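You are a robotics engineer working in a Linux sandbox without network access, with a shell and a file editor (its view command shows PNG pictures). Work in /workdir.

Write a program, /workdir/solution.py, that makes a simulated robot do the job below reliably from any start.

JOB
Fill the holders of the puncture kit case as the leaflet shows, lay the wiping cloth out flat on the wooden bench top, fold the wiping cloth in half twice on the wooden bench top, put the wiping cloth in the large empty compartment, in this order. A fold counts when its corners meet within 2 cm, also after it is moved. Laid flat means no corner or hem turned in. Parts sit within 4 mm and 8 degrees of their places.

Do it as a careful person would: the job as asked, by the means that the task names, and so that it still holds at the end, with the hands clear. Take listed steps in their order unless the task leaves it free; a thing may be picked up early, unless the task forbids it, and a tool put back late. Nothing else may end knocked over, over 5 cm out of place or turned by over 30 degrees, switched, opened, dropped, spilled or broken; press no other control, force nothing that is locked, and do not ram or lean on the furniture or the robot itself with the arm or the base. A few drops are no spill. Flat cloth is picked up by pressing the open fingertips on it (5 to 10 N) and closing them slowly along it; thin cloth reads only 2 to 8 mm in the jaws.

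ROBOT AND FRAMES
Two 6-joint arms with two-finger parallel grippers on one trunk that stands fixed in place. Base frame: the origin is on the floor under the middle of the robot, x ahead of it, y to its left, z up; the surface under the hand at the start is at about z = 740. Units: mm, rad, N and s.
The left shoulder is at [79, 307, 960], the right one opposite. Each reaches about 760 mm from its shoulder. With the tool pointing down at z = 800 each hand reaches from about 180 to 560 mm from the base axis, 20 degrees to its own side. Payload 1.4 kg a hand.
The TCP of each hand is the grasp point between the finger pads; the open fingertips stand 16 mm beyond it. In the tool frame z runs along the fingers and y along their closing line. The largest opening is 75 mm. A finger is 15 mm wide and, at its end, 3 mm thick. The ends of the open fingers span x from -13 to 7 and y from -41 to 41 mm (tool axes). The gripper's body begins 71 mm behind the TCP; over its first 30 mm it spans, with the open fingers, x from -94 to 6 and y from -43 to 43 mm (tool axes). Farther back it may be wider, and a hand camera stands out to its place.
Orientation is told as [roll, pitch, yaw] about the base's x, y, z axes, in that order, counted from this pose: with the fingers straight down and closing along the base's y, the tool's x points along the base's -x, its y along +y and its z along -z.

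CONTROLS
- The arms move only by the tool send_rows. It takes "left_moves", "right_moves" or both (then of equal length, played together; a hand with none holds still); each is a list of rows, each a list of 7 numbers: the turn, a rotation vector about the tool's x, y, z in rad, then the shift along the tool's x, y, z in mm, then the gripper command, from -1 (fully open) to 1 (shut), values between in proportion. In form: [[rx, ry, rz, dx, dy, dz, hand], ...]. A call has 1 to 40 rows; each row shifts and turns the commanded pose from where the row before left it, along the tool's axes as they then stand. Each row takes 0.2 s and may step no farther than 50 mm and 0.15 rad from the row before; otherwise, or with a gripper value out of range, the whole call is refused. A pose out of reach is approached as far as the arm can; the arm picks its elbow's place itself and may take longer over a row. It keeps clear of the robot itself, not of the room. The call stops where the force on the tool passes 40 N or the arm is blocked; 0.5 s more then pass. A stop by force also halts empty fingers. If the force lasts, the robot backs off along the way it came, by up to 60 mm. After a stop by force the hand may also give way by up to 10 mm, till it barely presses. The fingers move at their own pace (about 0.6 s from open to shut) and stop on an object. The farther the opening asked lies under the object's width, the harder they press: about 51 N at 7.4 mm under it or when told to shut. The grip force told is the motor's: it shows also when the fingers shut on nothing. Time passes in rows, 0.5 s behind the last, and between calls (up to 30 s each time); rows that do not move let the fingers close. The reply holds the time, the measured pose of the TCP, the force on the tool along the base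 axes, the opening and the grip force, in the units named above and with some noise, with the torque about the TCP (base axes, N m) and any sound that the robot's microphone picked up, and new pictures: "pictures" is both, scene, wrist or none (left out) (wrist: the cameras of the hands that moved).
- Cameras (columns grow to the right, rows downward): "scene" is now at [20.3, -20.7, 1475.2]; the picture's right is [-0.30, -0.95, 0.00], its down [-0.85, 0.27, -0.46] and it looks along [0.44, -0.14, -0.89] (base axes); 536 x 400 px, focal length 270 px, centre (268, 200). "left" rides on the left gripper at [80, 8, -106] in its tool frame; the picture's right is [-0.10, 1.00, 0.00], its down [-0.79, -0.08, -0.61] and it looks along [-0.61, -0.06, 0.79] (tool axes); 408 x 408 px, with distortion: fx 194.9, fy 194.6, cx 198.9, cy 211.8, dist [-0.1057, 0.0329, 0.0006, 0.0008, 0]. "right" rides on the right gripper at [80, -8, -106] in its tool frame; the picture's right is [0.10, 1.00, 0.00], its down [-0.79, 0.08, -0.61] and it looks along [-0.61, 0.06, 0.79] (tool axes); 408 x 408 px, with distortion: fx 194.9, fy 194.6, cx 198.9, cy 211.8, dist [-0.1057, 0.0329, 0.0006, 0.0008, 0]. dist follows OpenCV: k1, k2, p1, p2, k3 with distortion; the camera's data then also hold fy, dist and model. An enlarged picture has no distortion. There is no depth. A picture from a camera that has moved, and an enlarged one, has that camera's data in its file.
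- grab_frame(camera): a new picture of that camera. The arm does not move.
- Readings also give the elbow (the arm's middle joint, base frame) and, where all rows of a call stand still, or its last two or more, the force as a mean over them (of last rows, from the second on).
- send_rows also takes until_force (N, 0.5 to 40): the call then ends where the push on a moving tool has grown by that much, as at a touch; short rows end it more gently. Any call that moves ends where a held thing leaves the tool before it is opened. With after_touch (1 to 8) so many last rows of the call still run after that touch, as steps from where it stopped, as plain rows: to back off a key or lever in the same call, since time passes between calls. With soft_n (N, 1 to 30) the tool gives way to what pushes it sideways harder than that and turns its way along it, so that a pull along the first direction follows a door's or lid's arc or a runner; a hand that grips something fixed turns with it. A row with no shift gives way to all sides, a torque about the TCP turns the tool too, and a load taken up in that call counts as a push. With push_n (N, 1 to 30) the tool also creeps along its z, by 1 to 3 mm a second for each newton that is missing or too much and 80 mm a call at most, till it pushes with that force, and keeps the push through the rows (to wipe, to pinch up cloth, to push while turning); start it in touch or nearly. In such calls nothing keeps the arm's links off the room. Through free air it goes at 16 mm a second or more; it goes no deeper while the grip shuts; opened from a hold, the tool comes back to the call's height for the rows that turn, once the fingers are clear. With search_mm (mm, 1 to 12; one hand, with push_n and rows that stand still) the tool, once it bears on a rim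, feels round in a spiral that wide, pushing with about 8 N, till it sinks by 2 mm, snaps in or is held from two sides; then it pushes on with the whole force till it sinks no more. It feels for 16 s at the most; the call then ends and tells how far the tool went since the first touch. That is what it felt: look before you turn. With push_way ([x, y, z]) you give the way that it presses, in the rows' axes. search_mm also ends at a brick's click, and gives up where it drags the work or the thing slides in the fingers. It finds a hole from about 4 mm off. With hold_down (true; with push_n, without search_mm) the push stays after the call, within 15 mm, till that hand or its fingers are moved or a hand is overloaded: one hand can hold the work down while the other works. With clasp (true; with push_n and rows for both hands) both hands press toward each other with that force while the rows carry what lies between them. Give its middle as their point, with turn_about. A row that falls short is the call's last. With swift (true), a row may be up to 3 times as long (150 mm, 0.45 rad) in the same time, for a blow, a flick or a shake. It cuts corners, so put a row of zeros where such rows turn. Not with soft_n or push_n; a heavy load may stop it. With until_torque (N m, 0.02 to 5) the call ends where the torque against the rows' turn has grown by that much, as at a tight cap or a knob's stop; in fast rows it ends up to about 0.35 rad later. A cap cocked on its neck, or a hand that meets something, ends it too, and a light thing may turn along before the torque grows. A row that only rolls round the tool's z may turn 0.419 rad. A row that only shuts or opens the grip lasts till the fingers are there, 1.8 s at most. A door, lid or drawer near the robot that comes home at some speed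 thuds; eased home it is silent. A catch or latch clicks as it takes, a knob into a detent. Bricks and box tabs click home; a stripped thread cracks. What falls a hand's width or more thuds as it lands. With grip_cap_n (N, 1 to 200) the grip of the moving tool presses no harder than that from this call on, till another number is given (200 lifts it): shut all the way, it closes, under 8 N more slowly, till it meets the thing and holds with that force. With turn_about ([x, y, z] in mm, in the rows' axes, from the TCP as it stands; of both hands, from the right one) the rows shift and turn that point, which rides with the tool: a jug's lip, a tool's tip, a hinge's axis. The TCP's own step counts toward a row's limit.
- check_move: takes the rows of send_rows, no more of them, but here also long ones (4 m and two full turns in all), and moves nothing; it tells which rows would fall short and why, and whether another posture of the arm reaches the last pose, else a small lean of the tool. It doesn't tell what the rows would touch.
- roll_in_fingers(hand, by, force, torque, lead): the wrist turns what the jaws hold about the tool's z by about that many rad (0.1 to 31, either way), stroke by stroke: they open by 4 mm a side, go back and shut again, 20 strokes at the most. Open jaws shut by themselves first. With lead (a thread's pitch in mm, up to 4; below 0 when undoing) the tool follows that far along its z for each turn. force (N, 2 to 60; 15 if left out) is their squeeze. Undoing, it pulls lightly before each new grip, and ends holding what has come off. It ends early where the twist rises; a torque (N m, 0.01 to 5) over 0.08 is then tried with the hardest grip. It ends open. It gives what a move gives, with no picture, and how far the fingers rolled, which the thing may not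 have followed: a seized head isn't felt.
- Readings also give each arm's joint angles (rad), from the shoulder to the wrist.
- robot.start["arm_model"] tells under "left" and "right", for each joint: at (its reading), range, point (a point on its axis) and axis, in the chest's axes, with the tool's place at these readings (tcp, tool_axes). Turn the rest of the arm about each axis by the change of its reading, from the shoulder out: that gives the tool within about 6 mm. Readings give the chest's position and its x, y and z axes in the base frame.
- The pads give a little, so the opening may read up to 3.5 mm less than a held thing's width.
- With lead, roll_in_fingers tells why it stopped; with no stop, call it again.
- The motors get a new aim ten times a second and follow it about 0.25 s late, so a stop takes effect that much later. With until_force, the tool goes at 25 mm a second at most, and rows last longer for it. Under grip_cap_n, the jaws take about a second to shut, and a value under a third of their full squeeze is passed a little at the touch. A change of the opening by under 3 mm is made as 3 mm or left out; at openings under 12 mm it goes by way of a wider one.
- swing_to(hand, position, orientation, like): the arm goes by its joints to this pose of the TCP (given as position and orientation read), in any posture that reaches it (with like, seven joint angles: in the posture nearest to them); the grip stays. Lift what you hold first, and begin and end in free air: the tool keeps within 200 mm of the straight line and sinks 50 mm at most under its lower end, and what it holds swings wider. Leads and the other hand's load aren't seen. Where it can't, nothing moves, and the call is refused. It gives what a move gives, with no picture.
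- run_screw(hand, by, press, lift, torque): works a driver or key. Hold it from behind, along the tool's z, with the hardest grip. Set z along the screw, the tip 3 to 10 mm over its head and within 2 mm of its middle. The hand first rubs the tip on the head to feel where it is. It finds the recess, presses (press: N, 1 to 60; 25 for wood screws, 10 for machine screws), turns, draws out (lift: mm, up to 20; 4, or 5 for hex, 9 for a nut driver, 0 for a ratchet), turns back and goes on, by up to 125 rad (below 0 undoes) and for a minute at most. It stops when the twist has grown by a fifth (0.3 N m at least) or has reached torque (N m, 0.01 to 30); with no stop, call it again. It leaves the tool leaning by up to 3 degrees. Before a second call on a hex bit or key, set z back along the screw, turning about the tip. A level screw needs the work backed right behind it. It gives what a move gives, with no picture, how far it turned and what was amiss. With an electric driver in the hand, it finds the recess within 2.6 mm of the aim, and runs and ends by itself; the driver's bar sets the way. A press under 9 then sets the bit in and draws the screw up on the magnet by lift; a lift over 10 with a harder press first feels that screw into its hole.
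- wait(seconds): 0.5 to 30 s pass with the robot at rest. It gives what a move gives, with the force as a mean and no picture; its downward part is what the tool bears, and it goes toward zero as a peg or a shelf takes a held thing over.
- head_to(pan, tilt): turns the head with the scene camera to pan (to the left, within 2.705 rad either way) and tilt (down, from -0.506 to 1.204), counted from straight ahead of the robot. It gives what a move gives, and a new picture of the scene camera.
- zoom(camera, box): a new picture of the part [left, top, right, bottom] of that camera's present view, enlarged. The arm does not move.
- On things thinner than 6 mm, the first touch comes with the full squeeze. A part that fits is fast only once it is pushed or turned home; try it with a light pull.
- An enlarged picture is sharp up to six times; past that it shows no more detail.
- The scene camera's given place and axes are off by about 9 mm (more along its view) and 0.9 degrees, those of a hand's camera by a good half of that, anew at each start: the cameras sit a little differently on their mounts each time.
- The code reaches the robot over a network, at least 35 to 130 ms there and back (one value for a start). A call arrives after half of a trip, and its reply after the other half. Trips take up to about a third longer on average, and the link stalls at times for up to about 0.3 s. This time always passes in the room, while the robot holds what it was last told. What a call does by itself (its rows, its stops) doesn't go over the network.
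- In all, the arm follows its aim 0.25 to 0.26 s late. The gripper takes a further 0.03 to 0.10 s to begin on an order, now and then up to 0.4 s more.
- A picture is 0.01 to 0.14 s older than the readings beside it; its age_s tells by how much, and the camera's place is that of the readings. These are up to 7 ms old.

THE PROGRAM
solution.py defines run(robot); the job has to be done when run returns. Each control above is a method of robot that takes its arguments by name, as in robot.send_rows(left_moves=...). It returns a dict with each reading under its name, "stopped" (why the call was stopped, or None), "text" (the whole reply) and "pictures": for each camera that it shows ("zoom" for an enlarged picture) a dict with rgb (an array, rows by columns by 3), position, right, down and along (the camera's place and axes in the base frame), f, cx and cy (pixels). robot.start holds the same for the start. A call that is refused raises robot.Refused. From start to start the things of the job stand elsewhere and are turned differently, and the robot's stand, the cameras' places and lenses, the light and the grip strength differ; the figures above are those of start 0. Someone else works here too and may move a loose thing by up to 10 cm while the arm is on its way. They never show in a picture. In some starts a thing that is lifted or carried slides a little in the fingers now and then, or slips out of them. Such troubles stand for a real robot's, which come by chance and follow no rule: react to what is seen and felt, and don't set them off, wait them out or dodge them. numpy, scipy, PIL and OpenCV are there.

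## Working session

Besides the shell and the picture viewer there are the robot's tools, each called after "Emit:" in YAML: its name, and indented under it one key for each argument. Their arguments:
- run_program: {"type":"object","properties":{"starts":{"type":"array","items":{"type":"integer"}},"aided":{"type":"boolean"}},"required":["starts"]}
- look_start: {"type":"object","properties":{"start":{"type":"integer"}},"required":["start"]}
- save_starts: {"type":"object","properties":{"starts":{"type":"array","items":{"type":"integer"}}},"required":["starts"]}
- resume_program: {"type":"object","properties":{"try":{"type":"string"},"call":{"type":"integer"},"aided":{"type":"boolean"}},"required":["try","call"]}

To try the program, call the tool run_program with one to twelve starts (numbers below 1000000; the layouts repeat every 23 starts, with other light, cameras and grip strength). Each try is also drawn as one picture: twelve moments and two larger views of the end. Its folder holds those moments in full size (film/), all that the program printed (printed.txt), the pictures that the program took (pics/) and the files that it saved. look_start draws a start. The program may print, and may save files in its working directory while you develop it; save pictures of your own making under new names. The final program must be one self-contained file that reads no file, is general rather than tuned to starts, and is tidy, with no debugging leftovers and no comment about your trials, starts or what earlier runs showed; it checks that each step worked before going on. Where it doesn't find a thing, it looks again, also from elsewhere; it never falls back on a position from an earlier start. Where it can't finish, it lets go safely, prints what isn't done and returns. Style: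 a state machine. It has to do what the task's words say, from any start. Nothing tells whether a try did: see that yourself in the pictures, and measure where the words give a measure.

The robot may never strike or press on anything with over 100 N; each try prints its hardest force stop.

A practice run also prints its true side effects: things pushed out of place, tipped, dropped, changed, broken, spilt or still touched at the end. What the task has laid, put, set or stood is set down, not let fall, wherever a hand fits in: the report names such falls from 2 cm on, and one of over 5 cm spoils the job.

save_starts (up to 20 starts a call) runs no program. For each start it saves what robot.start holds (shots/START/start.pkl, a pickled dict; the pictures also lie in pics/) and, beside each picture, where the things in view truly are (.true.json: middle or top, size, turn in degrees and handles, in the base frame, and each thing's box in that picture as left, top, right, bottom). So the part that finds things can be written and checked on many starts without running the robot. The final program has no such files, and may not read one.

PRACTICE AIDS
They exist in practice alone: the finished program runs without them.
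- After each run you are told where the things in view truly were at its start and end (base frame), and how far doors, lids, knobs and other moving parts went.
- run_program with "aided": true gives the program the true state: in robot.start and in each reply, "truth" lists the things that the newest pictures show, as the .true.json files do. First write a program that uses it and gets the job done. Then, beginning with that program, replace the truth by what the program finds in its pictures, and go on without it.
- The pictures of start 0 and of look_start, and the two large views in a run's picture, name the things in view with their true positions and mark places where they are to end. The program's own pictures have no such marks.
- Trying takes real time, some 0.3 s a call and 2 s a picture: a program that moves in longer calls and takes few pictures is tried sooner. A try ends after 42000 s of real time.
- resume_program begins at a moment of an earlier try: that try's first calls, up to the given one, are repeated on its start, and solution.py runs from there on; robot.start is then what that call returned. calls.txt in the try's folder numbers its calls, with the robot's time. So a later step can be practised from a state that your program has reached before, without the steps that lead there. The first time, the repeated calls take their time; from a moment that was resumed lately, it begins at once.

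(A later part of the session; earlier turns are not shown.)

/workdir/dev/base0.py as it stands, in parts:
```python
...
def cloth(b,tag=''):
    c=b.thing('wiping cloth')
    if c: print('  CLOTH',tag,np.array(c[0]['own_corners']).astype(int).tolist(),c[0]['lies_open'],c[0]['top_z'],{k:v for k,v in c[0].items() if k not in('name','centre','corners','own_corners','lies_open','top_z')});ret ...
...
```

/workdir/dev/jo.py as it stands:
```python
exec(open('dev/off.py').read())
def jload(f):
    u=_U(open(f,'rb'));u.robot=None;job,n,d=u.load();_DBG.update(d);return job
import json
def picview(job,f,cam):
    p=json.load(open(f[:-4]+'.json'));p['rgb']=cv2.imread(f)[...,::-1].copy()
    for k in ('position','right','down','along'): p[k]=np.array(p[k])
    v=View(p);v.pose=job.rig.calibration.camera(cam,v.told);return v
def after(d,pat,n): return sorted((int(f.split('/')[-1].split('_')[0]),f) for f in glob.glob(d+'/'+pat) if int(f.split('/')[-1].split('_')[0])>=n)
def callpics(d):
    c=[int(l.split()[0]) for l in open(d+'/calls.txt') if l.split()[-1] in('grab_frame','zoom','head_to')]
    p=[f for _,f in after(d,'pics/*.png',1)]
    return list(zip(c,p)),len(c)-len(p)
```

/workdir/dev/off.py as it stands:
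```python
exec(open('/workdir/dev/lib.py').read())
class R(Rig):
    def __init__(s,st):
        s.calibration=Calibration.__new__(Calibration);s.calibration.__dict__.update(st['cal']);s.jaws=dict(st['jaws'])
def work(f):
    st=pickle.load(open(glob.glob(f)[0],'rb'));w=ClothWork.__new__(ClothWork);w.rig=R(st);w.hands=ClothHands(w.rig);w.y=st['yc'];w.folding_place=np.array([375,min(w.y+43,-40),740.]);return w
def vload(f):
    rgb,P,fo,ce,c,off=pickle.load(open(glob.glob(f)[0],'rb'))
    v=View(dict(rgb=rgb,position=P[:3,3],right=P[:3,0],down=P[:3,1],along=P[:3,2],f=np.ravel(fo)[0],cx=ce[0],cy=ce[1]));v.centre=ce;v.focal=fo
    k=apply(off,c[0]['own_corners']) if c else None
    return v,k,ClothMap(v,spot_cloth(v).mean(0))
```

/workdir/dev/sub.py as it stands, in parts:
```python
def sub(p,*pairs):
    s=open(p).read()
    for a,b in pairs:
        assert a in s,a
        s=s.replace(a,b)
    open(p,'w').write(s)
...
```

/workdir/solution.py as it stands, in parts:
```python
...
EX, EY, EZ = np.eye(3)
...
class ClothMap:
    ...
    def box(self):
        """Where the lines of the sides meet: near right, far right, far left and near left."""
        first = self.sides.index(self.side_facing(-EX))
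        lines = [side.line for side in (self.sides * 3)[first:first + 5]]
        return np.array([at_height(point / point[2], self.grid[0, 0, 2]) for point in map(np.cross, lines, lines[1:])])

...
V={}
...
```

```bash
cd /workdir && sed -i '/^A=np.array/,$d' tmp/o5.py && cat >> tmp/o5.py <<'EOF'
A=np.array([r for r in rows if r[0] not in(228,221)])
def gap(q,t): q=q.copy();q[1:3,:2]+=t;return np.linalg.norm(q[:,None]-q,axis=-1).max()
y=(A[:,3]-A[:,4])/2;y2=(A[:,3]+A[:,4])/2;print(y.mean(),y.std(),y2.mean(),y2.std())
F={'far':A[:,8]-278,'far+':np.clip(A[:,8]-280,0,6),'shear':A[:,5],'dep2':A[:,11],'dep2+':np.clip(-A[:,11]-3,0,9)}
for n,f in F.items():
    X=np.c_[np.ones(len(A)),f];c=np.linalg.lstsq(X,y,rcond=None)[0];print(n,c.round(2),(y-X@c).std().round(2))
for c0 in (0,1,2,3):
  for k in (0,1,1.3):
    g=np.array([gap(Q[r[0]],np.array([-1,1])*(c0+k*f)) for r,f in zip(A,F['far+'])]);print(c0,k,(1/(1+np.exp((20-g)/1.5))).sum().round(2),np.sort(g)[-8:].round(1))
EOF
python3 tmp/o5.py
```

```text
1.9598747365340068 2.6090040125749896 0.37671632389718546 1.593872966591095
far [1.73 0.35] 2.33
far+ [1.37 0.83] 2.22
shear [0.93 0.36] 2.36
dep2 [-0.22 -0.71] 2.08
dep2+ [0.98 1.13] 1.98
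0 0 4.49 [17.2 17.3 17.3 18.3 20.  21.  23.1 23.2]
0 1 3.05 [15.8 16.1 16.1 17.1 17.1 20.  21.  22.4]
0 1.3 3.08 [15.8 16.1 16.1 17.1 17.1 20.  21.  22.4]
1 0 3.76 [16.  16.1 16.9 17.  20.  20.7 21.8 22.4]
1 1 2.9 [15.5 15.5 16.1 16.9 17.1 20.  20.7 22.4]
1 1.3 3.0 [15.5 16.1 16.9 16.9 17.1 20.  20.7 22.9]
2 0 3.37 [15.6 15.8 16.2 16.7 20.1 20.4 20.5 22.4]
2 1 2.93 [15.8 16.2 16.6 16.7 17.1 20.1 20.5 22.4]
2 1.3 3.17 [15.8 16.2 16.7 17.1 18.2 20.1 20.5 24.2]
3 0 3.24 [16.4 16.5 16.7 16.7 19.1 20.3 20.4 22.4]
3 1 3.24 [16.5 16.7 16.7 17.1 17.8 20.3 20.4 23.1]
3 1.3 3.56 [16.5 16.7 16.7 17.1 19.5 20.3 20.4 25.5]
```

```bash
cd /workdir && grep -n "in2" -B25 -A12 src/87_clothwork.py
```

```text
198-        along = unit(left - right)
199-        facing = np.cross(EZ, along)
200-        self.curl = np.interp(-cloth.depth_at(cloth.box)[0], (2.5, 6), (0, 8))
201-        places = {"left": cloth.halfway(left - along * 15, facing) - facing * V.get("el", 1.7),
202-                  "right": cloth.halfway(right + along * 15, facing) + facing * (2.5 + self.curl / 3)}
203-        stations = self._draping(places, facing, length, self.point(378, -20, 0), -EX)
204-        stations[-4:] = [(*station, EX * lean) for station, lean in zip(stations[-4:], (0.27, 0.63, 0.9, 0.9))]
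205-        ends, self.turned, _ = stations[-1]
206-        swing = self._swinging(ends["right"], ends["left"])
207-        self.hands.pinch(cloth, self.hands.plan(places, facing, 0.0, stations[2::5] + swing[3::3]), 180)
208-        self._drape(stations)
209-        tc(self.rig, "laid")
210-        self.hands.let_go(-EX, 20, hands=["left"])
211-
212-    def fold_twice(self):
213-        """Swing the right end of the crease round onto its left end."""
214-        cloth, hand = self.look(), "right"
215-        left, right = cloth.side_facing(-EX).ends
216-        along = unit(cloth.box[2] - cloth.box[1])
217-        inward = np.cross(along, EZ)
218-        if not self.hands.holds(hand):
219-            self.turned = 0.0
220-            swing = self._swinging(right, left)
221-            self.hands.take_edge(cloth, hand, right + along * 20 + inward * 18, inward, swing[3::3])
222-        start = at_height(apply(self.rig.at(hand), TIPS), left[2])
223:        end = left - along * (V.get("short", 7.5) - self.curl) + inward * V.get("in2", 16) + EZ * 10
224-        trace_swing(self, cloth, start)
225-        self.hands.carry(self._swinging(start, end)[:6], 80)
226-        self.rig.robot.wait(seconds=0.5)
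227-        trace_wide(self.rig, hand)
228-        shift = cloth.shift_in(self.rig.look(hand), left, 55)
229-        self.hands.carry(self._swinging(start, end + (0 if shift is None else shift))[6:], 60)
230-        trace_views(self.rig, "down")
231-        self.hands.let_go(-inward, 20)
232-
233-    def _swinging(self, start, end):
234-        """Stations on a half circle that leans over the open side, so that the free corners trail into place."""
235-        stations = []
```

```bash
cd /workdir && cat > /tmp/e.py <<'EOF'
exec(open('dev/sub.py').read())
sub('src/87_clothwork.py',
 ('''        end = left - along * (V.get("short", 7.5) - self.curl) + inward * V.get("in2", 16) + EZ * 10
''','''        shear = np.interp(np.linalg.norm(cloth.box[2] - cloth.box[1]), (280, 286), (0, 5))
        end = left - along * (V.get("short", 7.5) - self.curl) + inward * (15 - shear) + EZ * 10
'''))
EOF
python3 /tmp/e.py && python3 dev/release.py && python3 dev/lint.py; wc solution.py; grep -n "V\.get\|trace\|tc(" solution.py | head; diff solution.py tmp/solution_141.py
```

```text
2904 lines
unused ['_', '__init__']
pinch unused set() missing {'PRESS'}
long 0 trailing []
  2904  18058 145807 solution.py
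341d340
<                 "black": black,
853,856c852,854
<     width, found = kind.width * scale, []
<     colours = [kind.colour] + ["black"] * (kind is KEY)  # in a warm light, the case's floor is grey too
<     for colour, (closing, opening) in product(colours, ((width / 9, width / 7), (0, width / 3.5))):
<         coloured = view.colours[colour] & (view.clear > 0)
---
>     coloured, width = view.colours[kind.colour] & (view.clear > 0), kind.width * scale
>     found = []
>     for closing, opening in ((width / 9, width / 7), (0, width / 3.5)):
1836,1838c1834
<         tried = self.attempts[self.holder] and self.holder not in self.seated
<         left_there = layout.find(views[2], self.holder[0], layout.seat(*self.holder))[:1] if tried else []
<         layout.parts = self._parts_in(views, left_there)
---
>         layout.parts = self._parts_in(views)
1846c1842
<                 layout.parts = self._parts_in(views, left_there)
---
>                 layout.parts = self._parts_in(views)
2224d2219
<         self.missed = None  # the cloth as it lay when a hand's camera last failed to find it
2305,2308c2300
<         """Bring the open fingers over their grips; gives these as the hands' own cameras place them.
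< 
<         Glare can hide the cloth from them. If it has since been seen to lie unmoved, the scene camera is trusted.
<         """
---
>         """Bring the open fingers over their grips; gives these as the hands' own cameras place them."""
2315c2307
<         sighted = dict(grips)
---
>         sighted = {}
2318,2321c2310
<             if shift is not None:
<                 sighted[hand] = grip._replace(tool=shifted(grip.tool, shift))
<             elif self.missed is None or np.abs(self.missed.depth_at(cloth.outline)).mean() > 2:
<                 self.missed = cloth
---
>             if shift is None:
2322a2312
>             sighted[hand] = grip._replace(tool=shifted(grip.tool, shift))
2652,2653c2642
<         shear = np.interp(np.linalg.norm(cloth.box[2] - cloth.box[1]), (280, 286), (0, 5))
<         end = left - along * (7.5 - self.curl) + inward * (15 - shear) + EZ * 10
---
>         end = left - along * (7.5 - self.curl) + inward * 16 + EZ * 10
```

```bash
cd /workdir && cp solution.py tmp/solution_144.py && rm -rf tmp/src_144 && cp -r src tmp/src_144
```

```text
(no output)
```

Emit:
run_program:
  starts: [231,232,233,234,235,236,237,238,239,240,252,264]

```text
start 231: the program ran to its end; ended at 990 s after 636 calls; force stops 0; side effects: none; picture: runs/144_start231/film.png
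truly, at the start (base frame, mm): puncture kit case middle [389.0, -122.0, 751.0], turned 118.0 degrees; tyre lever middle [337.0, 268.0, 755.0], turned -74.0 degrees; tyre lever middle [330.0, 153.0, 755.0], turned -90.0 degrees; gas cartridge middle [330.0, 197.0, 760.0], turned -90.0 degrees; gas cartridge middle [330.0, 107.0, 760.0], turned -90.0 degrees; patch tin middle [200.0, 114.0, 760.0], turned -90.0 degrees; spoke key middle [200.0, 184.0, 757.0], turned -90.0 degrees; glue bottle middle [225.0, 242.0, 775.0], turned -52.0 degrees; wiping cloth middle [610.0, 237.0, 761.0], its own corners [[646.0, 266.0, 741.0], [678.0, 196.0, 741.0], [530.0, 184.0, 741.0], [574.0, 355.0, 741.0]], 32% lying open; wooden bench top top [540.0, -250.0, 740.0], turned -90.0 degrees; large empty compartment top [304.0, -167.0, 744.0], turned 118.0 degrees; puncture parts board middle [270.0, 175.0, 746.0], turned -90.0 degrees
truly, at the end (base frame, mm): puncture kit case middle [385.0, -124.0, 751.0], turned 120.0 degrees; tyre lever middle [475.0, -151.0, 750.0], turned 120.0 degrees; tyre lever middle [452.0, -111.0, 750.0], turned 120.0 degrees; gas cartridge middle [430.0, -72.0, 755.0], turned 119.0 degrees; gas cartridge middle [407.0, -32.0, 755.0], turned 120.0 degrees; patch tin middle [553.0, -100.0, 755.0], turned -179.0 degrees; spoke key middle [518.0, -38.0, 752.0], turned -144.0 degrees; glue bottle middle [490.0, 14.0, 770.0], turned 170.0 degrees; wiping cloth middle [306.0, -164.0, 748.0], its own corners [[325.0, -78.0, 746.0], [320.0, -77.0, 756.0], [326.0, -75.0, 760.0], [326.0, -79.0, 745.0]], 27% lying open; wooden bench top top [540.0, -250.0, 740.0], turned -90.0 degrees; large empty compartment top [302.0, -171.0, 744.0], turned 120.0 degrees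; puncture parts board middle [270.0, 175.0, 746.0], turned -90.0 degrees
The kit is packed.

start 232: the program ran to its end; ended at 880 s after 569 calls; force stops 0; side effects: none; picture: runs/144_start232/film.png
truly, at the start (base frame, mm): puncture kit case middle [339.0, -52.0, 751.0], turned -91.0 degrees; tyre lever middle [395.0, 105.0, 755.0], turned -90.0 degrees; tyre lever middle [330.0, 153.0, 755.0], turned -90.0 degrees; gas cartridge middle [330.0, 197.0, 760.0], turned -90.0 degrees; gas cartridge middle [284.0, 100.0, 760.0], turned -61.0 degrees; patch tin middle [349.0, 258.0, 760.0], turned -45.0 degrees; spoke key middle [248.0, 238.0, 757.0], turned 10.0 degrees; glue bottle middle [182.0, 129.0, 775.0], turned -170.0 degrees; wiping cloth middle [555.0, 296.0, 757.0], its own corners [[578.0, 324.0, 744.0], [626.0, 273.0, 741.0], [494.0, 244.0, 741.0], [462.0, 387.0, 739.0]], 27% lying open; wooden bench top top [540.0, -250.0, 740.0], turned -90.0 degrees; large empty compartment top [435.0, -54.0, 744.0], turned -91.0 degrees; puncture parts board middle [270.0, 175.0, 746.0], turned -90.0 degrees
truly, at the end (base frame, mm): puncture kit case middle [345.0, -50.0, 751.0], turned -90.0 degrees; tyre lever middle [279.0, -27.0, 750.0], turned -90.0 degrees; tyre lever middle [279.0, 21.0, 750.0], turned -90.0 degrees; gas cartridge middle [280.0, -73.0, 755.0], turned -90.0 degrees; gas cartridge middle [278.0, -119.0, 755.0], turned -90.0 degrees; patch tin middle [187.0, 12.0, 755.0], turned -102.0 degrees; spoke key middle [187.0, -59.0, 752.0], turned -44.0 degrees; glue bottle middle [187.0, -119.0, 770.0], turned -118.0 degrees; wiping cloth middle [428.0, -52.0, 749.0], its own corners [[468.0, 24.0, 747.0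], [475.0, 24.0, 756.0], [482.0, 22.0, 758.0], [483.0, 18.0, 745.0]], 27% lying open; wooden bench top top [540.0, -250.0, 740.0], turned -90.0 degrees; large empty compartment top [441.0, -50.0, 744.0], turned -90.0 degrees; puncture parts board middle [270.0, 175.0, 746.0], turned -90.0 degrees
The kit is packed.

start 233: the program ran to its end; ended at 833 s after 537 calls; force stops 0; side effects: none; picture: runs/144_start233/film.png
truly, at the start (base frame, mm): puncture kit case middle [405.0, 43.0, 751.0], turned -99.0 degrees; tyre lever middle [410.0, 389.0, 755.0], turned -95.0 degrees; tyre lever middle [403.0, 299.0, 755.0], turned -95.0 degrees; gas cartridge middle [254.0, 332.0, 760.0], turned -10.0 degrees; gas cartridge middle [399.0, 253.0, 760.0], turned -95.0 degrees; patch tin middle [306.0, 260.0, 760.0], turned -108.0 degrees; spoke key middle [314.0, 348.0, 757.0], turned -84.0 degrees; glue bottle middle [325.0, 407.0, 775.0], turned 8.0 degrees; wiping cloth middle [566.0, 362.0, 757.0], its own corners [[594.0, 386.0, 741.0], [639.0, 339.0, 741.0], [472.0, 297.0, 741.0], [508.0, 484.0, 741.0]], 31% lying open; wooden bench top top [590.0, -100.0, 740.0], turned -90.0 degrees; large empty compartment top [500.0, 28.0, 744.0], turned -99.0 degrees; puncture parts board middle [345.0, 326.0, 746.0], turned -95.0 degrees
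truly, at the end (base frame, mm): puncture kit case middle [414.0, 41.0, 751.0], turned -101.0 degrees; tyre lever middle [355.0, 76.0, 750.0], turned -101.0 degrees; tyre lever middle [364.0, 121.0, 750.0], turned -102.0 degrees; gas cartridge middle [337.0, -13.0, 755.0], turned -101.0 degrees; gas cartridge middle [346.0, 31.0, 755.0], turned -101.0 degrees; patch tin middle [273.0, 133.0, 755.0], turned -148.0 degrees; spoke key middle [258.0, 65.0, 752.0], turned -149.0 degrees; glue bottle middle [246.0, 6.0, 770.0], turned -66.0 degrees; wiping cloth middle [520.0, 14.0, 748.0], its own corners [[595.0, 68.0, 747.0], [595.0, 68.0, 749.0], [597.0, 64.0, 751.0], [596.0, 65.0, 745.0]], 26% lying open; wooden bench top top [590.0, -100.0, 740.0], turned -90.0 degrees; large empty compartment top [509.0, 22.0, 744.0], turned -101.0 degrees; puncture parts board middle [345.0, 326.0, 746.0], turned -95.0 degrees
The kit is packed.

start 234: the program ran to its end; ended at 831 s after 555 calls; force stops 0; side effects: none; picture: runs/144_start234/film.png
truly, at the start (base frame, mm): puncture kit case middle [402.0, 99.0, 751.0], turned -89.0 degrees; tyre lever middle [377.0, 389.0, 755.0], turned -91.0 degrees; tyre lever middle [375.0, 299.0, 755.0], turned -91.0 degrees; gas cartridge middle [295.0, 396.0, 760.0], turned 173.0 degrees; gas cartridge middle [374.0, 252.0, 760.0], turned -91.0 degrees; patch tin middle [244.0, 263.0, 760.0], turned -91.0 degrees; spoke key middle [245.0, 333.0, 757.0], turned -91.0 degrees; glue bottle middle [247.0, 392.0, 775.0], turned -91.0 degrees; wiping cloth middle [573.0, 433.0, 753.0], its own corners [[617.0, 457.0, 744.0], [635.0, 392.0, 741.0], [452.0, 383.0, 741.0], [500.0, 545.0, 722.0]], 32%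 lying open; wooden bench top top [590.0, -100.0, 740.0], turned -90.0 degrees; large empty compartment top [498.0, 101.0, 744.0], turned -89.0 degrees; puncture parts board middle [315.0, 322.0, 746.0], turned -91.0 degrees
truly, at the end (base frame, mm): puncture kit case middle [404.0, 98.0, 751.0], turned -91.0 degrees; tyre lever middle [340.0, 168.0, 750.0], turned -90.0 degrees; tyre lever middle [339.0, 121.0, 750.0], turned -90.0 degrees; gas cartridge middle [339.0, 75.0, 755.0], turned -91.0 degrees; gas cartridge middle [338.0, 31.0, 755.0], turned -91.0 degrees; patch tin middle [247.0, 161.0, 755.0], turned -128.0 degrees; spoke key middle [246.0, 91.0, 752.0], turned -150.0 degrees; glue bottle middle [245.0, 31.0, 770.0], turned -178.0 degrees; wiping cloth middle [506.0, 98.0, 748.0], its own corners [[555.0, 176.0, 748.0], [554.0, 175.0, 756.0], [556.0, 173.0, 756.0], [557.0, 175.0, 745.0]], 26% lying open; wooden bench top top [590.0, -100.0, 740.0], turned -90.0 degrees; large empty compartment top [500.0, 97.0, 744.0], turned -91.0 degrees; puncture parts board middle [315.0, 322.0, 746.0], turned -91.0 degrees
Setback in place: a move was stopped: stopped in row 8 (left hand): the held thing left the tool; the commanded pose is now the measured one
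Setback in pick: the gas cartridge is not where it was seen
The kit is packed.

start 235: the program ran to its end; ended at 863 s after 594 calls; force stops 0; side effects: none; picture: runs/144_start235/film.png
truly, at the start (base frame, mm): puncture kit case middle [438.0, -147.0, 751.0], turned -87.0 degrees; tyre lever middle [327.0, 201.0, 755.0], turned -78.0 degrees; tyre lever middle [369.0, 103.0, 755.0], turned -94.0 degrees; gas cartridge middle [371.0, 147.0, 760.0], turned -94.0 degrees; gas cartridge middle [366.0, 57.0, 760.0], turned -94.0 degrees; patch tin middle [254.0, 51.0, 760.0], turned -81.0 degrees; spoke key middle [264.0, 117.0, 757.0], turned 52.0 degrees; glue bottle middle [227.0, 219.0, 775.0], turned 13.0 degrees; wiping cloth middle [609.0, 244.0, 756.0], its own corners [[634.0, 284.0, 741.0], [673.0, 223.0, 741.0], [537.0, 170.0, 741.0], [514.0, 338.0, 734.0]], 28% lying open; wooden bench top top [590.0, -300.0, 740.0], turned -90.0 degrees; large empty compartment top [533.0, -142.0, 744.0], turned -87.0 degrees; puncture parts board middle [310.0, 129.0, 746.0], turned -94.0 degrees
truly, at the end (base frame, mm): puncture kit case middle [422.0, -156.0, 751.0], turned -87.0 degrees; tyre lever middle [355.0, -136.0, 750.0], turned -87.0 degrees; tyre lever middle [353.0, -91.0, 750.0], turned -87.0 degrees; gas cartridge middle [356.0, -181.0, 755.0], turned -87.0 degrees; gas cartridge middle [358.0, -227.0, 755.0], turned -87.0 degrees; patch tin middle [260.0, -103.0, 755.0], turned -96.0 degrees; spoke key middle [264.0, -174.0, 752.0], turned 18.0 degrees; glue bottle middle [267.0, -232.0, 770.0], turned 69.0 degrees; wiping cloth middle [530.0, -163.0, 748.0], its own corners [[592.0, -95.0, 747.0], [591.0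, -96.0, 755.0], [594.0, -99.0, 755.0], [592.0, -97.0, 745.0]], 27% lying open; wooden bench top top [590.0, -300.0, 740.0], turned -90.0 degrees; large empty compartment top [517.0, -151.0, 744.0], turned -87.0 degrees; puncture parts board middle [310.0, 129.0, 746.0], turned -94.0 degrees
The kit is packed.

start 236: the program ran to its end; ended at 908 s after 623 calls; force stops 0; side effects: none; picture: runs/144_start236/film.png
truly, at the start (base frame, mm): puncture kit case middle [453.0, -196.0, 751.0], turned -105.0 degrees; tyre lever middle [475.0, 170.0, 754.0], turned -110.0 degrees; tyre lever middle [439.0, 48.0, 755.0], turned -89.0 degrees; gas cartridge middle [438.0, 92.0, 760.0], turned -89.0 degrees; gas cartridge middle [484.0, -6.0, 760.0], turned -105.0 degrees; patch tin middle [310.0, 6.0, 760.0], turned -89.0 degrees; spoke key middle [308.0, 76.0, 757.0], turned -89.0 degrees; glue bottle middle [342.0, 152.0, 775.0], turned -35.0 degrees; wiping cloth middle [689.0, 132.0, 756.0], its own corners [[745.0, 161.0, 741.0], [758.0, 89.0, 741.0], [627.0, 53.0, 743.0], [675.0, 258.0, 741.0]], 32% lying open; wooden bench top top [640.0, -350.0, 740.0], turned -90.0 degrees; large empty compartment top [546.0, -220.0, 744.0], turned -105.0 degrees; torch middle [489.0, 644.0, 970.0], turned 1.0 degrees; puncture parts board middle [378.0, 69.0, 746.0], turned -89.0 degrees
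truly, at the end (base frame, mm): puncture kit case middle [456.0, -199.0, 751.0], turned -104.0 degrees; tyre lever middle [409.0, -115.0, 750.0], turned -104.0 degrees; tyre lever middle [398.0, -161.0, 750.0], turned -103.0 degrees; gas cartridge middle [377.0, -250.0, 755.0], turned -104.0 degrees; gas cartridge middle [388.0, -205.0, 755.0], turned -104.0 degrees; patch tin middle [316.0, -102.0, 755.0], turned -100.0 degrees; spoke key middle [301.0, -171.0, 752.0], turned -103.0 degrees; glue bottle middle [287.0, -228.0, 770.0], turned 176.0 degrees; wiping cloth middle [557.0, -234.0, 748.0], its own corners [[632.0, -181.0, 747.0], [636.0, -186.0, 753.0], [638.0, -188.0, 755.0], [635.0, -190.0, 745.0]], 26% lying open; wooden bench top top [640.0, -350.0, 740.0], turned -90.0 degrees; large empty compartment top [549.0, -222.0, 744.0], turned -104.0 degrees
Setback in place: the tyre lever does not sit in its holder
The kit is packed.

start 237: the program ran to its end; ended at 941 s after 623 calls; force stops 0; side effects: none; picture: runs/144_start237/film.png
truly, at the start (base frame, mm): puncture kit case middle [450.0, -86.0, 751.0], turned -94.0 degrees; tyre lever middle [369.0, 239.0, 755.0], turned -90.0 degrees; tyre lever middle [370.0, 149.0, 755.0], turned -90.0 degrees; gas cartridge middle [370.0, 193.0, 760.0], turned -90.0 degrees; gas cartridge middle [370.0, 103.0, 760.0], turned -90.0 degrees; patch tin middle [240.0, 110.0, 760.0], turned -90.0 degrees; spoke key middle [240.0, 180.0, 757.0], turned -90.0 degrees; glue bottle middle [265.0, 233.0, 775.0], turned 167.0 degrees; wiping cloth middle [622.0, 235.0, 752.0], its own corners [[654.0, 244.0, 743.0], [671.0, 186.0, 741.0], [503.0, 199.0, 743.0], [598.0, 364.0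, 742.0]], 33% lying open; wooden bench top top [590.0, -250.0, 740.0], turned -90.0 degrees; large empty compartment top [546.0, -92.0, 744.0], turned -94.0 degrees; puncture parts board middle [310.0, 171.0, 746.0], turned -90.0 degrees
truly, at the end (base frame, mm): puncture kit case middle [454.0, -94.0, 751.0], turned -95.0 degrees; tyre lever middle [391.0, -67.0, 750.0], turned -95.0 degrees; tyre lever middle [395.0, -21.0, 750.0], turned -95.0 degrees; gas cartridge middle [383.0, -158.0, 755.0], turned -95.0 degrees; gas cartridge middle [385.0, -112.0, 755.0], turned -95.0 degrees; patch tin middle [302.0, -21.0, 755.0], turned -99.0 degrees; spoke key middle [296.0, -90.0, 752.0], turned -114.0 degrees; glue bottle middle [290.0, -149.0, 770.0], turned -155.0 degrees; wiping cloth middle [557.0, -110.0, 748.0], its own corners [[624.0, -47.0, 747.0], [625.0, -49.0, 753.0], [628.0, -50.0, 754.0], [624.0, -50.0, 745.0]], 26% lying open; wooden bench top top [590.0, -250.0, 740.0], turned -90.0 degrees; large empty compartment top [549.0, -102.0, 744.0], turned -95.0 degrees; puncture parts board middle [310.0, 171.0, 746.0], turned -90.0 degrees
Setback in place: the glue bottle does not sit in its holder
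The kit is packed.

start 238: the program ran to its end; ended at 783 s after 532 calls; force stops 0; side effects: none; picture: runs/144_start238/film.png
truly, at the start (base frame, mm): puncture kit case middle [418.0, -48.0, 751.0], turned -79.0 degrees; tyre lever middle [362.0, 328.0, 752.0], turned 75.0 degrees; tyre lever middle [356.0, 201.0, 755.0], turned -89.0 degrees; gas cartridge middle [355.0, 245.0, 760.0], turned -89.0 degrees; gas cartridge middle [357.0, 155.0, 760.0], turned -89.0 degrees; patch tin middle [227.0, 160.0, 760.0], turned -89.0 degrees; spoke key middle [253.0, 217.0, 757.0], turned 157.0 degrees; glue bottle middle [225.0, 289.0, 775.0], turned -89.0 degrees; wiping cloth middle [631.0, 326.0, 756.0], its own corners [[668.0, 349.0, 741.0], [681.0, 277.0, 741.0], [528.0, 265.0, 742.0], [602.0, 439.0, 705.0]], 33% lying open; wooden bench top top [590.0, -200.0, 740.0], turned -90.0 degrees; large empty compartment top [512.0, -29.0, 744.0], turned -79.0 degrees; puncture parts board middle [296.0, 222.0, 746.0], turned -89.0 degrees
truly, at the end (base frame, mm): puncture kit case middle [409.0, -46.0, 751.0], turned -76.0 degrees; tyre lever middle [338.0, -40.0, 750.0], turned -77.0 degrees; tyre lever middle [329.0, 3.0, 750.0], turned -76.0 degrees; gas cartridge middle [362.0, -129.0, 755.0], turned -76.0 degrees; gas cartridge middle [349.0, -84.0, 755.0], turned -75.0 degrees; patch tin middle [240.0, -26.0, 755.0], turned -103.0 degrees; spoke key middle [257.0, -94.0, 752.0], turned 114.0 degrees; glue bottle middle [272.0, -151.0, 770.0], turned -53.0 degrees; wiping cloth middle [520.0, -29.0, 748.0], its own corners [[567.0, 50.0, 747.0], [566.0, 50.0, 755.0], [569.0, 48.0, 755.0], [568.0, 49.0, 745.0]], 26%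 lying open; wooden bench top top [590.0, -200.0, 740.0], turned -90.0 degrees; large empty compartment top [502.0, -23.0, 744.0], turned -76.0 degrees; puncture parts board middle [296.0, 222.0, 746.0], turned -89.0 degrees
The kit is packed.

start 239: the program ran to its end; ended at 920 s after 612 calls; force stops 0; side effects: none; picture: runs/144_start239/film.png
truly, at the start (base frame, mm): puncture kit case middle [404.0, -262.0, 751.0], turned -75.0 degrees; tyre lever middle [338.0, 110.0, 755.0], turned -113.0 degrees; tyre lever middle [380.0, 3.0, 755.0], turned -90.0 degrees; gas cartridge middle [520.0, 53.0, 751.0], turned -37.0 degrees; gas cartridge middle [355.0, -43.0, 760.0], turned 90.0 degrees; patch tin middle [266.0, -28.0, 760.0], turned -91.0 degrees; spoke key middle [451.0, -41.0, 755.0], turned -16.0 degrees; glue bottle middle [237.0, 167.0, 753.0], turned 0.0 degrees; wiping cloth middle [643.0, 116.0, 757.0], its own corners [[665.0, 154.0, 741.0], [726.0, 106.0, 741.0], [583.0, 24.0, 742.0], [556.0, 221.0, 741.0]], 31% lying open; wooden bench top top [590.0, -400.0, 740.0], turned -90.0 degrees; large empty compartment top [497.0, -237.0, 744.0], turned -75.0 degrees; torch middle [438.0, 594.0, 970.0], turned 1.0 degrees; puncture parts board middle [320.0, 25.0, 746.0], turned -90.0 degrees
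truly, at the end (base frame, mm): puncture kit case middle [398.0, -268.0, 751.0], turned -75.0 degrees; tyre lever middle [330.0, -264.0, 750.0], turned -74.0 degrees; tyre lever middle [317.0, -219.0, 750.0], turned -74.0 degrees; gas cartridge middle [342.0, -307.0, 755.0], turned 107.0 degrees; gas cartridge middle [354.0, -351.0, 755.0], turned 106.0 degrees; patch tin middle [230.0, -252.0, 755.0], turned -79.0 degrees; spoke key middle [249.0, -319.0, 752.0], turned -104.0 degrees; glue bottle middle [264.0, -375.0, 770.0], turned 77.0 degrees; wiping cloth middle [501.0, -249.0, 748.0], its own corners [[545.0, -168.0, 747.0], [545.0, -166.0, 749.0], [548.0, -170.0, 752.0], [544.0, -170.0, 745.0]], 26% lying open; wooden bench top top [590.0, -400.0, 740.0], turned -90.0 degrees; large empty compartment top [491.0, -243.0, 744.0], turned -75.0 degrees; torch middle [438.0, 594.0, 970.0], turned 1.0 degrees
The kit is packed.

start 240: the program ran to its end; ended at 950 s after 609 calls; force stops 0; side effects: none; picture: runs/144_start240/film.png
truly, at the start (base frame, mm): puncture kit case middle [348.0, -202.0, 751.0], turned 79.0 degrees; tyre lever middle [309.0, 177.0, 754.0], turned -63.0 degrees; tyre lever middle [321.0, 52.0, 755.0], turned -96.0 degrees; gas cartridge middle [326.0, 95.0, 760.0], turned -96.0 degrees; gas cartridge middle [316.0, 6.0, 760.0], turned -96.0 degrees; patch tin middle [188.0, 27.0, 760.0], turned -96.0 degrees; spoke key middle [212.0, 110.0, 757.0], turned 169.0 degrees; glue bottle middle [182.0, 177.0, 775.0], turned 125.0 degrees; wiping cloth middle [583.0, 184.0, 760.0], its own corners [[623.0, 199.0, 741.0], [648.0, 104.0, 741.0], [474.0, 149.0, 743.0], [558.0, 297.0, 716.0]], 27% lying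 open; wooden bench top top [540.0, -350.0, 740.0], turned -90.0 degrees; large empty compartment top [254.0, -184.0, 744.0], turned 79.0 degrees; puncture parts board middle [264.0, 80.0, 746.0], turned -96.0 degrees
truly, at the end (base frame, mm): puncture kit case middle [355.0, -207.0, 751.0], turned 79.0 degrees; tyre lever middle [405.0, -286.0, 750.0], turned 78.0 degrees; tyre lever middle [414.0, -243.0, 750.0], turned 78.0 degrees; gas cartridge middle [432.0, -152.0, 755.0], turned 79.0 degrees; gas cartridge middle [423.0, -197.0, 755.0], turned 79.0 degrees; patch tin middle [497.0, -298.0, 755.0], turned -64.0 degrees; spoke key middle [512.0, -230.0, 752.0], turned 111.0 degrees; glue bottle middle [523.0, -171.0, 770.0], turned 107.0 degrees; wiping cloth middle [266.0, -191.0, 748.0], its own corners [[338.0, -134.0, 747.0], [337.0, -132.0, 750.0], [338.0, -133.0, 752.0], [339.0, -136.0, 745.0]], 26% lying open; wooden bench top top [540.0, -350.0, 740.0], turned -90.0 degrees; large empty compartment top [261.0, -188.0, 744.0], turned 79.0 degrees; torch middle [389.0, 644.0, 970.0], turned 1.0 degrees
Setback in place: the glue bottle does not sit in its holder
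The kit is packed.

start 252: the program ran to its end; ended at 780 s after 506 calls; force stops 0; side effects: none; picture: runs/144_start252/film.png
truly, at the start (base frame, mm): puncture kit case middle [432.0, 53.0, 751.0], turned -95.0 degrees; tyre lever middle [376.0, 385.0, 755.0], turned -91.0 degrees; tyre lever middle [374.0, 295.0, 755.0], turned -91.0 degrees; gas cartridge middle [375.0, 339.0, 760.0], turned -91.0 degrees; gas cartridge middle [373.0, 249.0, 760.0], turned -91.0 degrees; patch tin middle [268.0, 251.0, 760.0], turned -46.0 degrees; spoke key middle [235.0, 325.0, 757.0], turned -61.0 degrees; glue bottle middle [286.0, 395.0, 775.0], turned -111.0 degrees; wiping cloth middle [595.0, 408.0, 756.0], its own corners [[633.0, 449.0, 741.0], [672.0, 395.0, 741.0], [527.0, 318.0, 741.0], [534.0, 516.0, 741.0]], 30% lying open; wooden bench top top [590.0, -100.0, 740.0], turned -90.0 degrees; large empty compartment top [528.0, 45.0, 744.0], turned -95.0 degrees; puncture parts board middle [314.0, 318.0, 746.0], turned -91.0 degrees
truly, at the end (base frame, mm): puncture kit case middle [437.0, 45.0, 751.0], turned -96.0 degrees; tyre lever middle [375.0, 75.0, 750.0], turned -97.0 degrees; tyre lever middle [380.0, 120.0, 750.0], turned -97.0 degrees; gas cartridge middle [364.0, -17.0, 755.0], turned -96.0 degrees; gas cartridge middle [371.0, 29.0, 755.0], turned -96.0 degrees; patch tin middle [287.0, 123.0, 755.0], turned -73.0 degrees; spoke key middle [279.0, 53.0, 752.0], turned -124.0 degrees; glue bottle middle [272.0, -5.0, 770.0], turned 172.0 degrees; wiping cloth middle [535.0, 31.0, 748.0], its own corners [[596.0, 100.0, 747.0], [597.0, 99.0, 753.0], [599.0, 96.0, 754.0], [596.0, 97.0, 745.0]], 26% lying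 open; wooden bench top top [590.0, -100.0, 740.0], turned -90.0 degrees; large empty compartment top [533.0, 35.0, 744.0], turned -96.0 degrees; puncture parts board middle [314.0, 318.0, 746.0], turned -91.0 degrees
The kit is packed.

start 264: the program ran to its end; ended at 948 s after 637 calls; force stops 0; side effects: none; picture: runs/144_start264/film.png
truly, at the start (base frame, mm): puncture kit case middle [453.0, -28.0, 751.0], turned -99.0 degrees; tyre lever middle [367.0, 325.0, 754.0], turned -34.0 degrees; tyre lever middle [385.0, 202.0, 755.0], turned -93.0 degrees; gas cartridge middle [387.0, 245.0, 760.0], turned -93.0 degrees; gas cartridge middle [383.0, 155.0, 760.0], turned -93.0 degrees; patch tin middle [268.0, 177.0, 760.0], turned 42.0 degrees; spoke key middle [289.0, 240.0, 757.0], turned 93.0 degrees; glue bottle middle [291.0, 293.0, 775.0], turned -9.0 degrees; wiping cloth middle [601.0, 311.0, 757.0], its own corners [[632.0, 347.0, 745.0], [666.0, 295.0, 741.0], [518.0, 282.0, 741.0], [532.0, 416.0, 741.0]], 28% lying open; wooden bench top top [590.0, -200.0, 740.0], turned -90.0 degrees; large empty compartment top [547.0, -44.0, 744.0], turned -99.0 degrees; puncture parts board middle [326.0, 226.0, 746.0], turned -93.0 degrees
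truly, at the end (base frame, mm): puncture kit case middle [433.0, -37.0, 751.0], turned -98.0 degrees; tyre lever middle [371.0, -6.0, 750.0], turned -98.0 degrees; tyre lever middle [377.0, 39.0, 750.0], turned -98.0 degrees; gas cartridge middle [364.0, -50.0, 755.0], turned 82.0 degrees; gas cartridge middle [359.0, -96.0, 755.0], turned -96.0 degrees; patch tin middle [284.0, 45.0, 755.0], turned 37.0 degrees; spoke key middle [275.0, -23.0, 752.0], turned 52.0 degrees; glue bottle middle [267.0, -83.0, 770.0], turned -49.0 degrees; wiping cloth middle [529.0, -59.0, 749.0], its own corners [[594.0, 9.0, 748.0], [601.0, -11.0, 757.0], [593.0, 1.0, 751.0], [601.0, -3.0, 745.0]], 26% lying open; wooden bench top top [590.0, -200.0, 740.0], turned -90.0 degrees; large empty compartment top [528.0, -50.0, 744.0], turned -98.0 degrees; puncture parts board middle [326.0, 226.0, 746.0], turned -93.0 degrees
The kit is packed.
```

```bash
cd /workdir && tail -2 dev/u.txt && cat >> dev/u.txt <<'EOF'
231 306 -164 325 -78 746 320 -77 756 326 -75 760 326 -79 745
232 428 -52 468 24 747 475 24 756 482 22 758 483 18 745
233 520 14 595 68 747 595 68 749 597 64 751 596 65 745
234 506 98 555 176 748 554 175 756 556 173 756 557 175 745
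235 530 -163 592 -95 747 591 -96 755 594 -99 755 592 -97 745
236 557 -234 632 -181 747 636 -186 753 638 -188 755 635 -190 745
237 557 -110 624 -47 747 625 -49 753 628 -50 754 624 -50 745
238 520 -29 567 50 747 566 50 755 569 48 755 568 49 745
239 501 -249 545 -168 747 545 -166 749 548 -170 752 544 -170 745
240 266 -191 338 -134 747 337 -132 750 338 -133 752 339 -136 745
252 535 31 596 100 747 597 99 753 599 96 754 596 97 745
264 529 -59 594 9 748 601 -11 757 593 1 751 601 -3 745
EOF
cat dev/u.py | head -30; python3 dev/u.py 231 | tail -40; python3 dev/uf.py runs/144_start{231,232,233,234,235,236,237,238,239,240,252,264}
```

```text
253 522 -231 570 -153 747 578 -158 752 582 -160 753 569 -155 745
267 548 -87 579 -7 747 579 -1 759 584 -2 760 581 -5 745
# unaided results, transcribed: start: middle, corners
import numpy as np,sys
def show(s,v):
    m=np.array(v[:2],float);k=np.array(v[2:],float).reshape(4,3);b=(k[0]+k[3])/2;a=np.arctan2(*(b[:2]-m)[::-1])-np.pi/4
    R=np.array([[np.cos(a),-np.sin(a),0],[np.sin(a),np.cos(a),0],[0,0,1]]);q=(k-[b[0],b[1],k[:,2].min()])@R
    D=np.linalg.norm(k[:,None]-k,axis=-1);H=np.linalg.norm((k[:,None]-k)[...,:2],axis=-1)
    print('%d L%-2d all %.1f level %.1f partners %.1f '%(s,s%23,D.max(),H.max(),max(D[i,(i+1)%4] for i in range(4))),' | '.join('%3d %3d %2d'%tuple(p) for p in np.round(q[:3])))
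for l in open('dev/u.txt'):
    v=list(map(int,l.split()))
    if v[0]>=int(sys.argv[1]): show(v[0],v[1:])
244 L14 all 21.0 level 8.6 partners 21.0    0   0  2 |  -6  -5 15 |   1  -6 20
241 L11 all 23.2 level 23.0 partners 23.2   -6  10  2 |  -5 -13  5 |   3  -1  9
243 L13 all 12.2 level 5.4 partners 12.2    1   1  2 |   1  -1  8 |   4  -1 11
245 L15 all 15.1 level 6.4 partners 15.1   -1   1  2 |  -4  -4 12 |  -1  -2 15
246 L16 all 14.1 level 12.2 partners 13.3    0   2  2 |   6  -3 10 |   8  -7  9
247 L17 all 7.3 level 5.0 partners 7.3   -1   2  2 |  -1   2  4 |   3  -1  7
248 L18 all 11.2 level 5.8 partners 11.2   -1   3  2 |  -2   3  8 |   1   2 10
249 L19 all 14.5 level 5.1 partners 14.5    0   1  2 |  -2  -1 11 |   3   1 14
250 L20 all 6.2 level 5.0 partners 6.2    0   1  2 |   1   0  4 |   3  -3  5
251 L21 all 15.8 level 8.1 partners 15.8    0   1  2 |  -3  -2 11 |   5  -1 15
253 L0  all 16.1 level 13.9 partners 16.1    1   1  2 |   7  -6  7 |  11  -9  8
267 L14 all 15.6 level 7.1 partners 15.6   -1  -1  2 |   1   5 14 |   5   2 15
231 L1  all 15.5 level 6.3 partners 15.5    0   1  1 |  -4   4 11 |   2   3 15
232 L2  all 17.9 level 16.2 partners 16.3   -7   4  2 |   0   3 11 |   7   0 13
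233 L3  all 6.2 level 4.5 partners 6.2   -1   1  2 |  -1   1  4 |   2  -2  6
234 L4  all 11.4 level 3.2 partners 11.2   -1   1  3 |  -2   0 11 |  -1  -2 11
235 L5  all 10.4 level 4.5 partners 10.4    0   1  2 |  -1   0 10 |   2  -3 10
236 L6  all 12.2 level 9.5 partners 10.6   -2   4  2 |   3   0  8 |   5  -1 10
237 L7  all 9.8 level 5.0 partners 9.8    0   1  2 |   1   0  8 |   4  -1  9
238 L8  all 10.2 level 3.6 partners 10.1    0   1  2 |  -1   1 10 |   1  -2 10
239 L9  all 8.1 level 5.0 partners 8.1    1   1  2 |   1   3  4 |   3  -2  7
240 L10 all 7.7 level 4.5 partners 7.7   -1   1  2 |  -2   3  5 |  -1   2  7
252 L22 all 9.5 level 5.0 partners 9.5    0   1  2 |   1   0  8 |   3  -3  9
264 L11 all 23.0 level 21.2 partners 23.0   -4   6  3 |   4 -14 12 |  -4  -2  6
```

View /workdir/tmp/m.png

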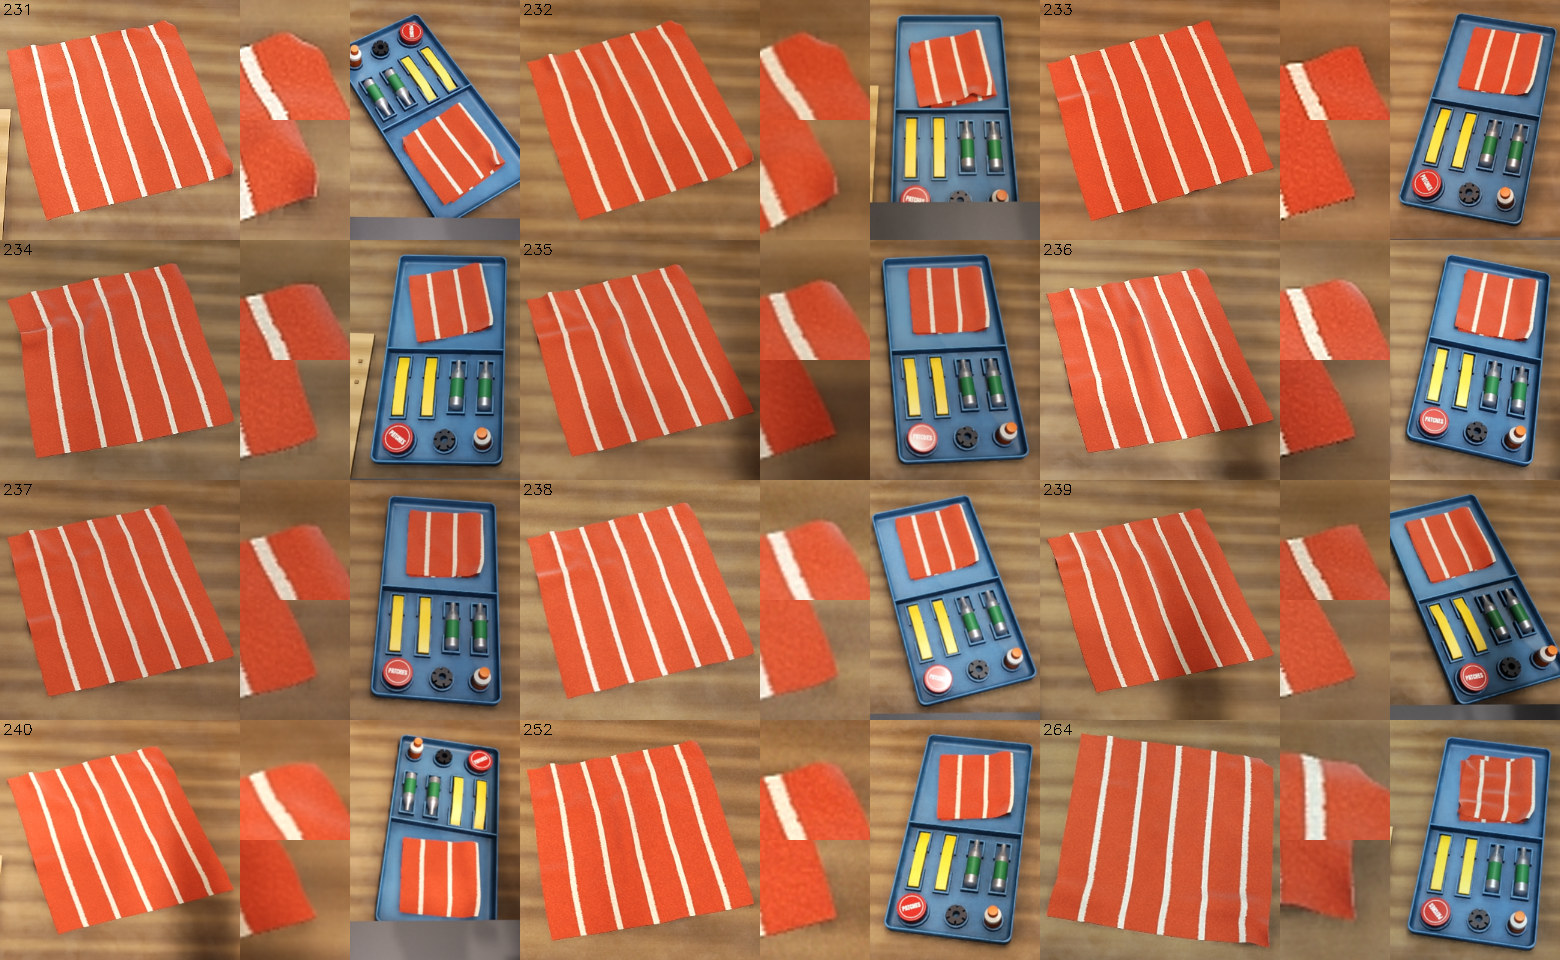

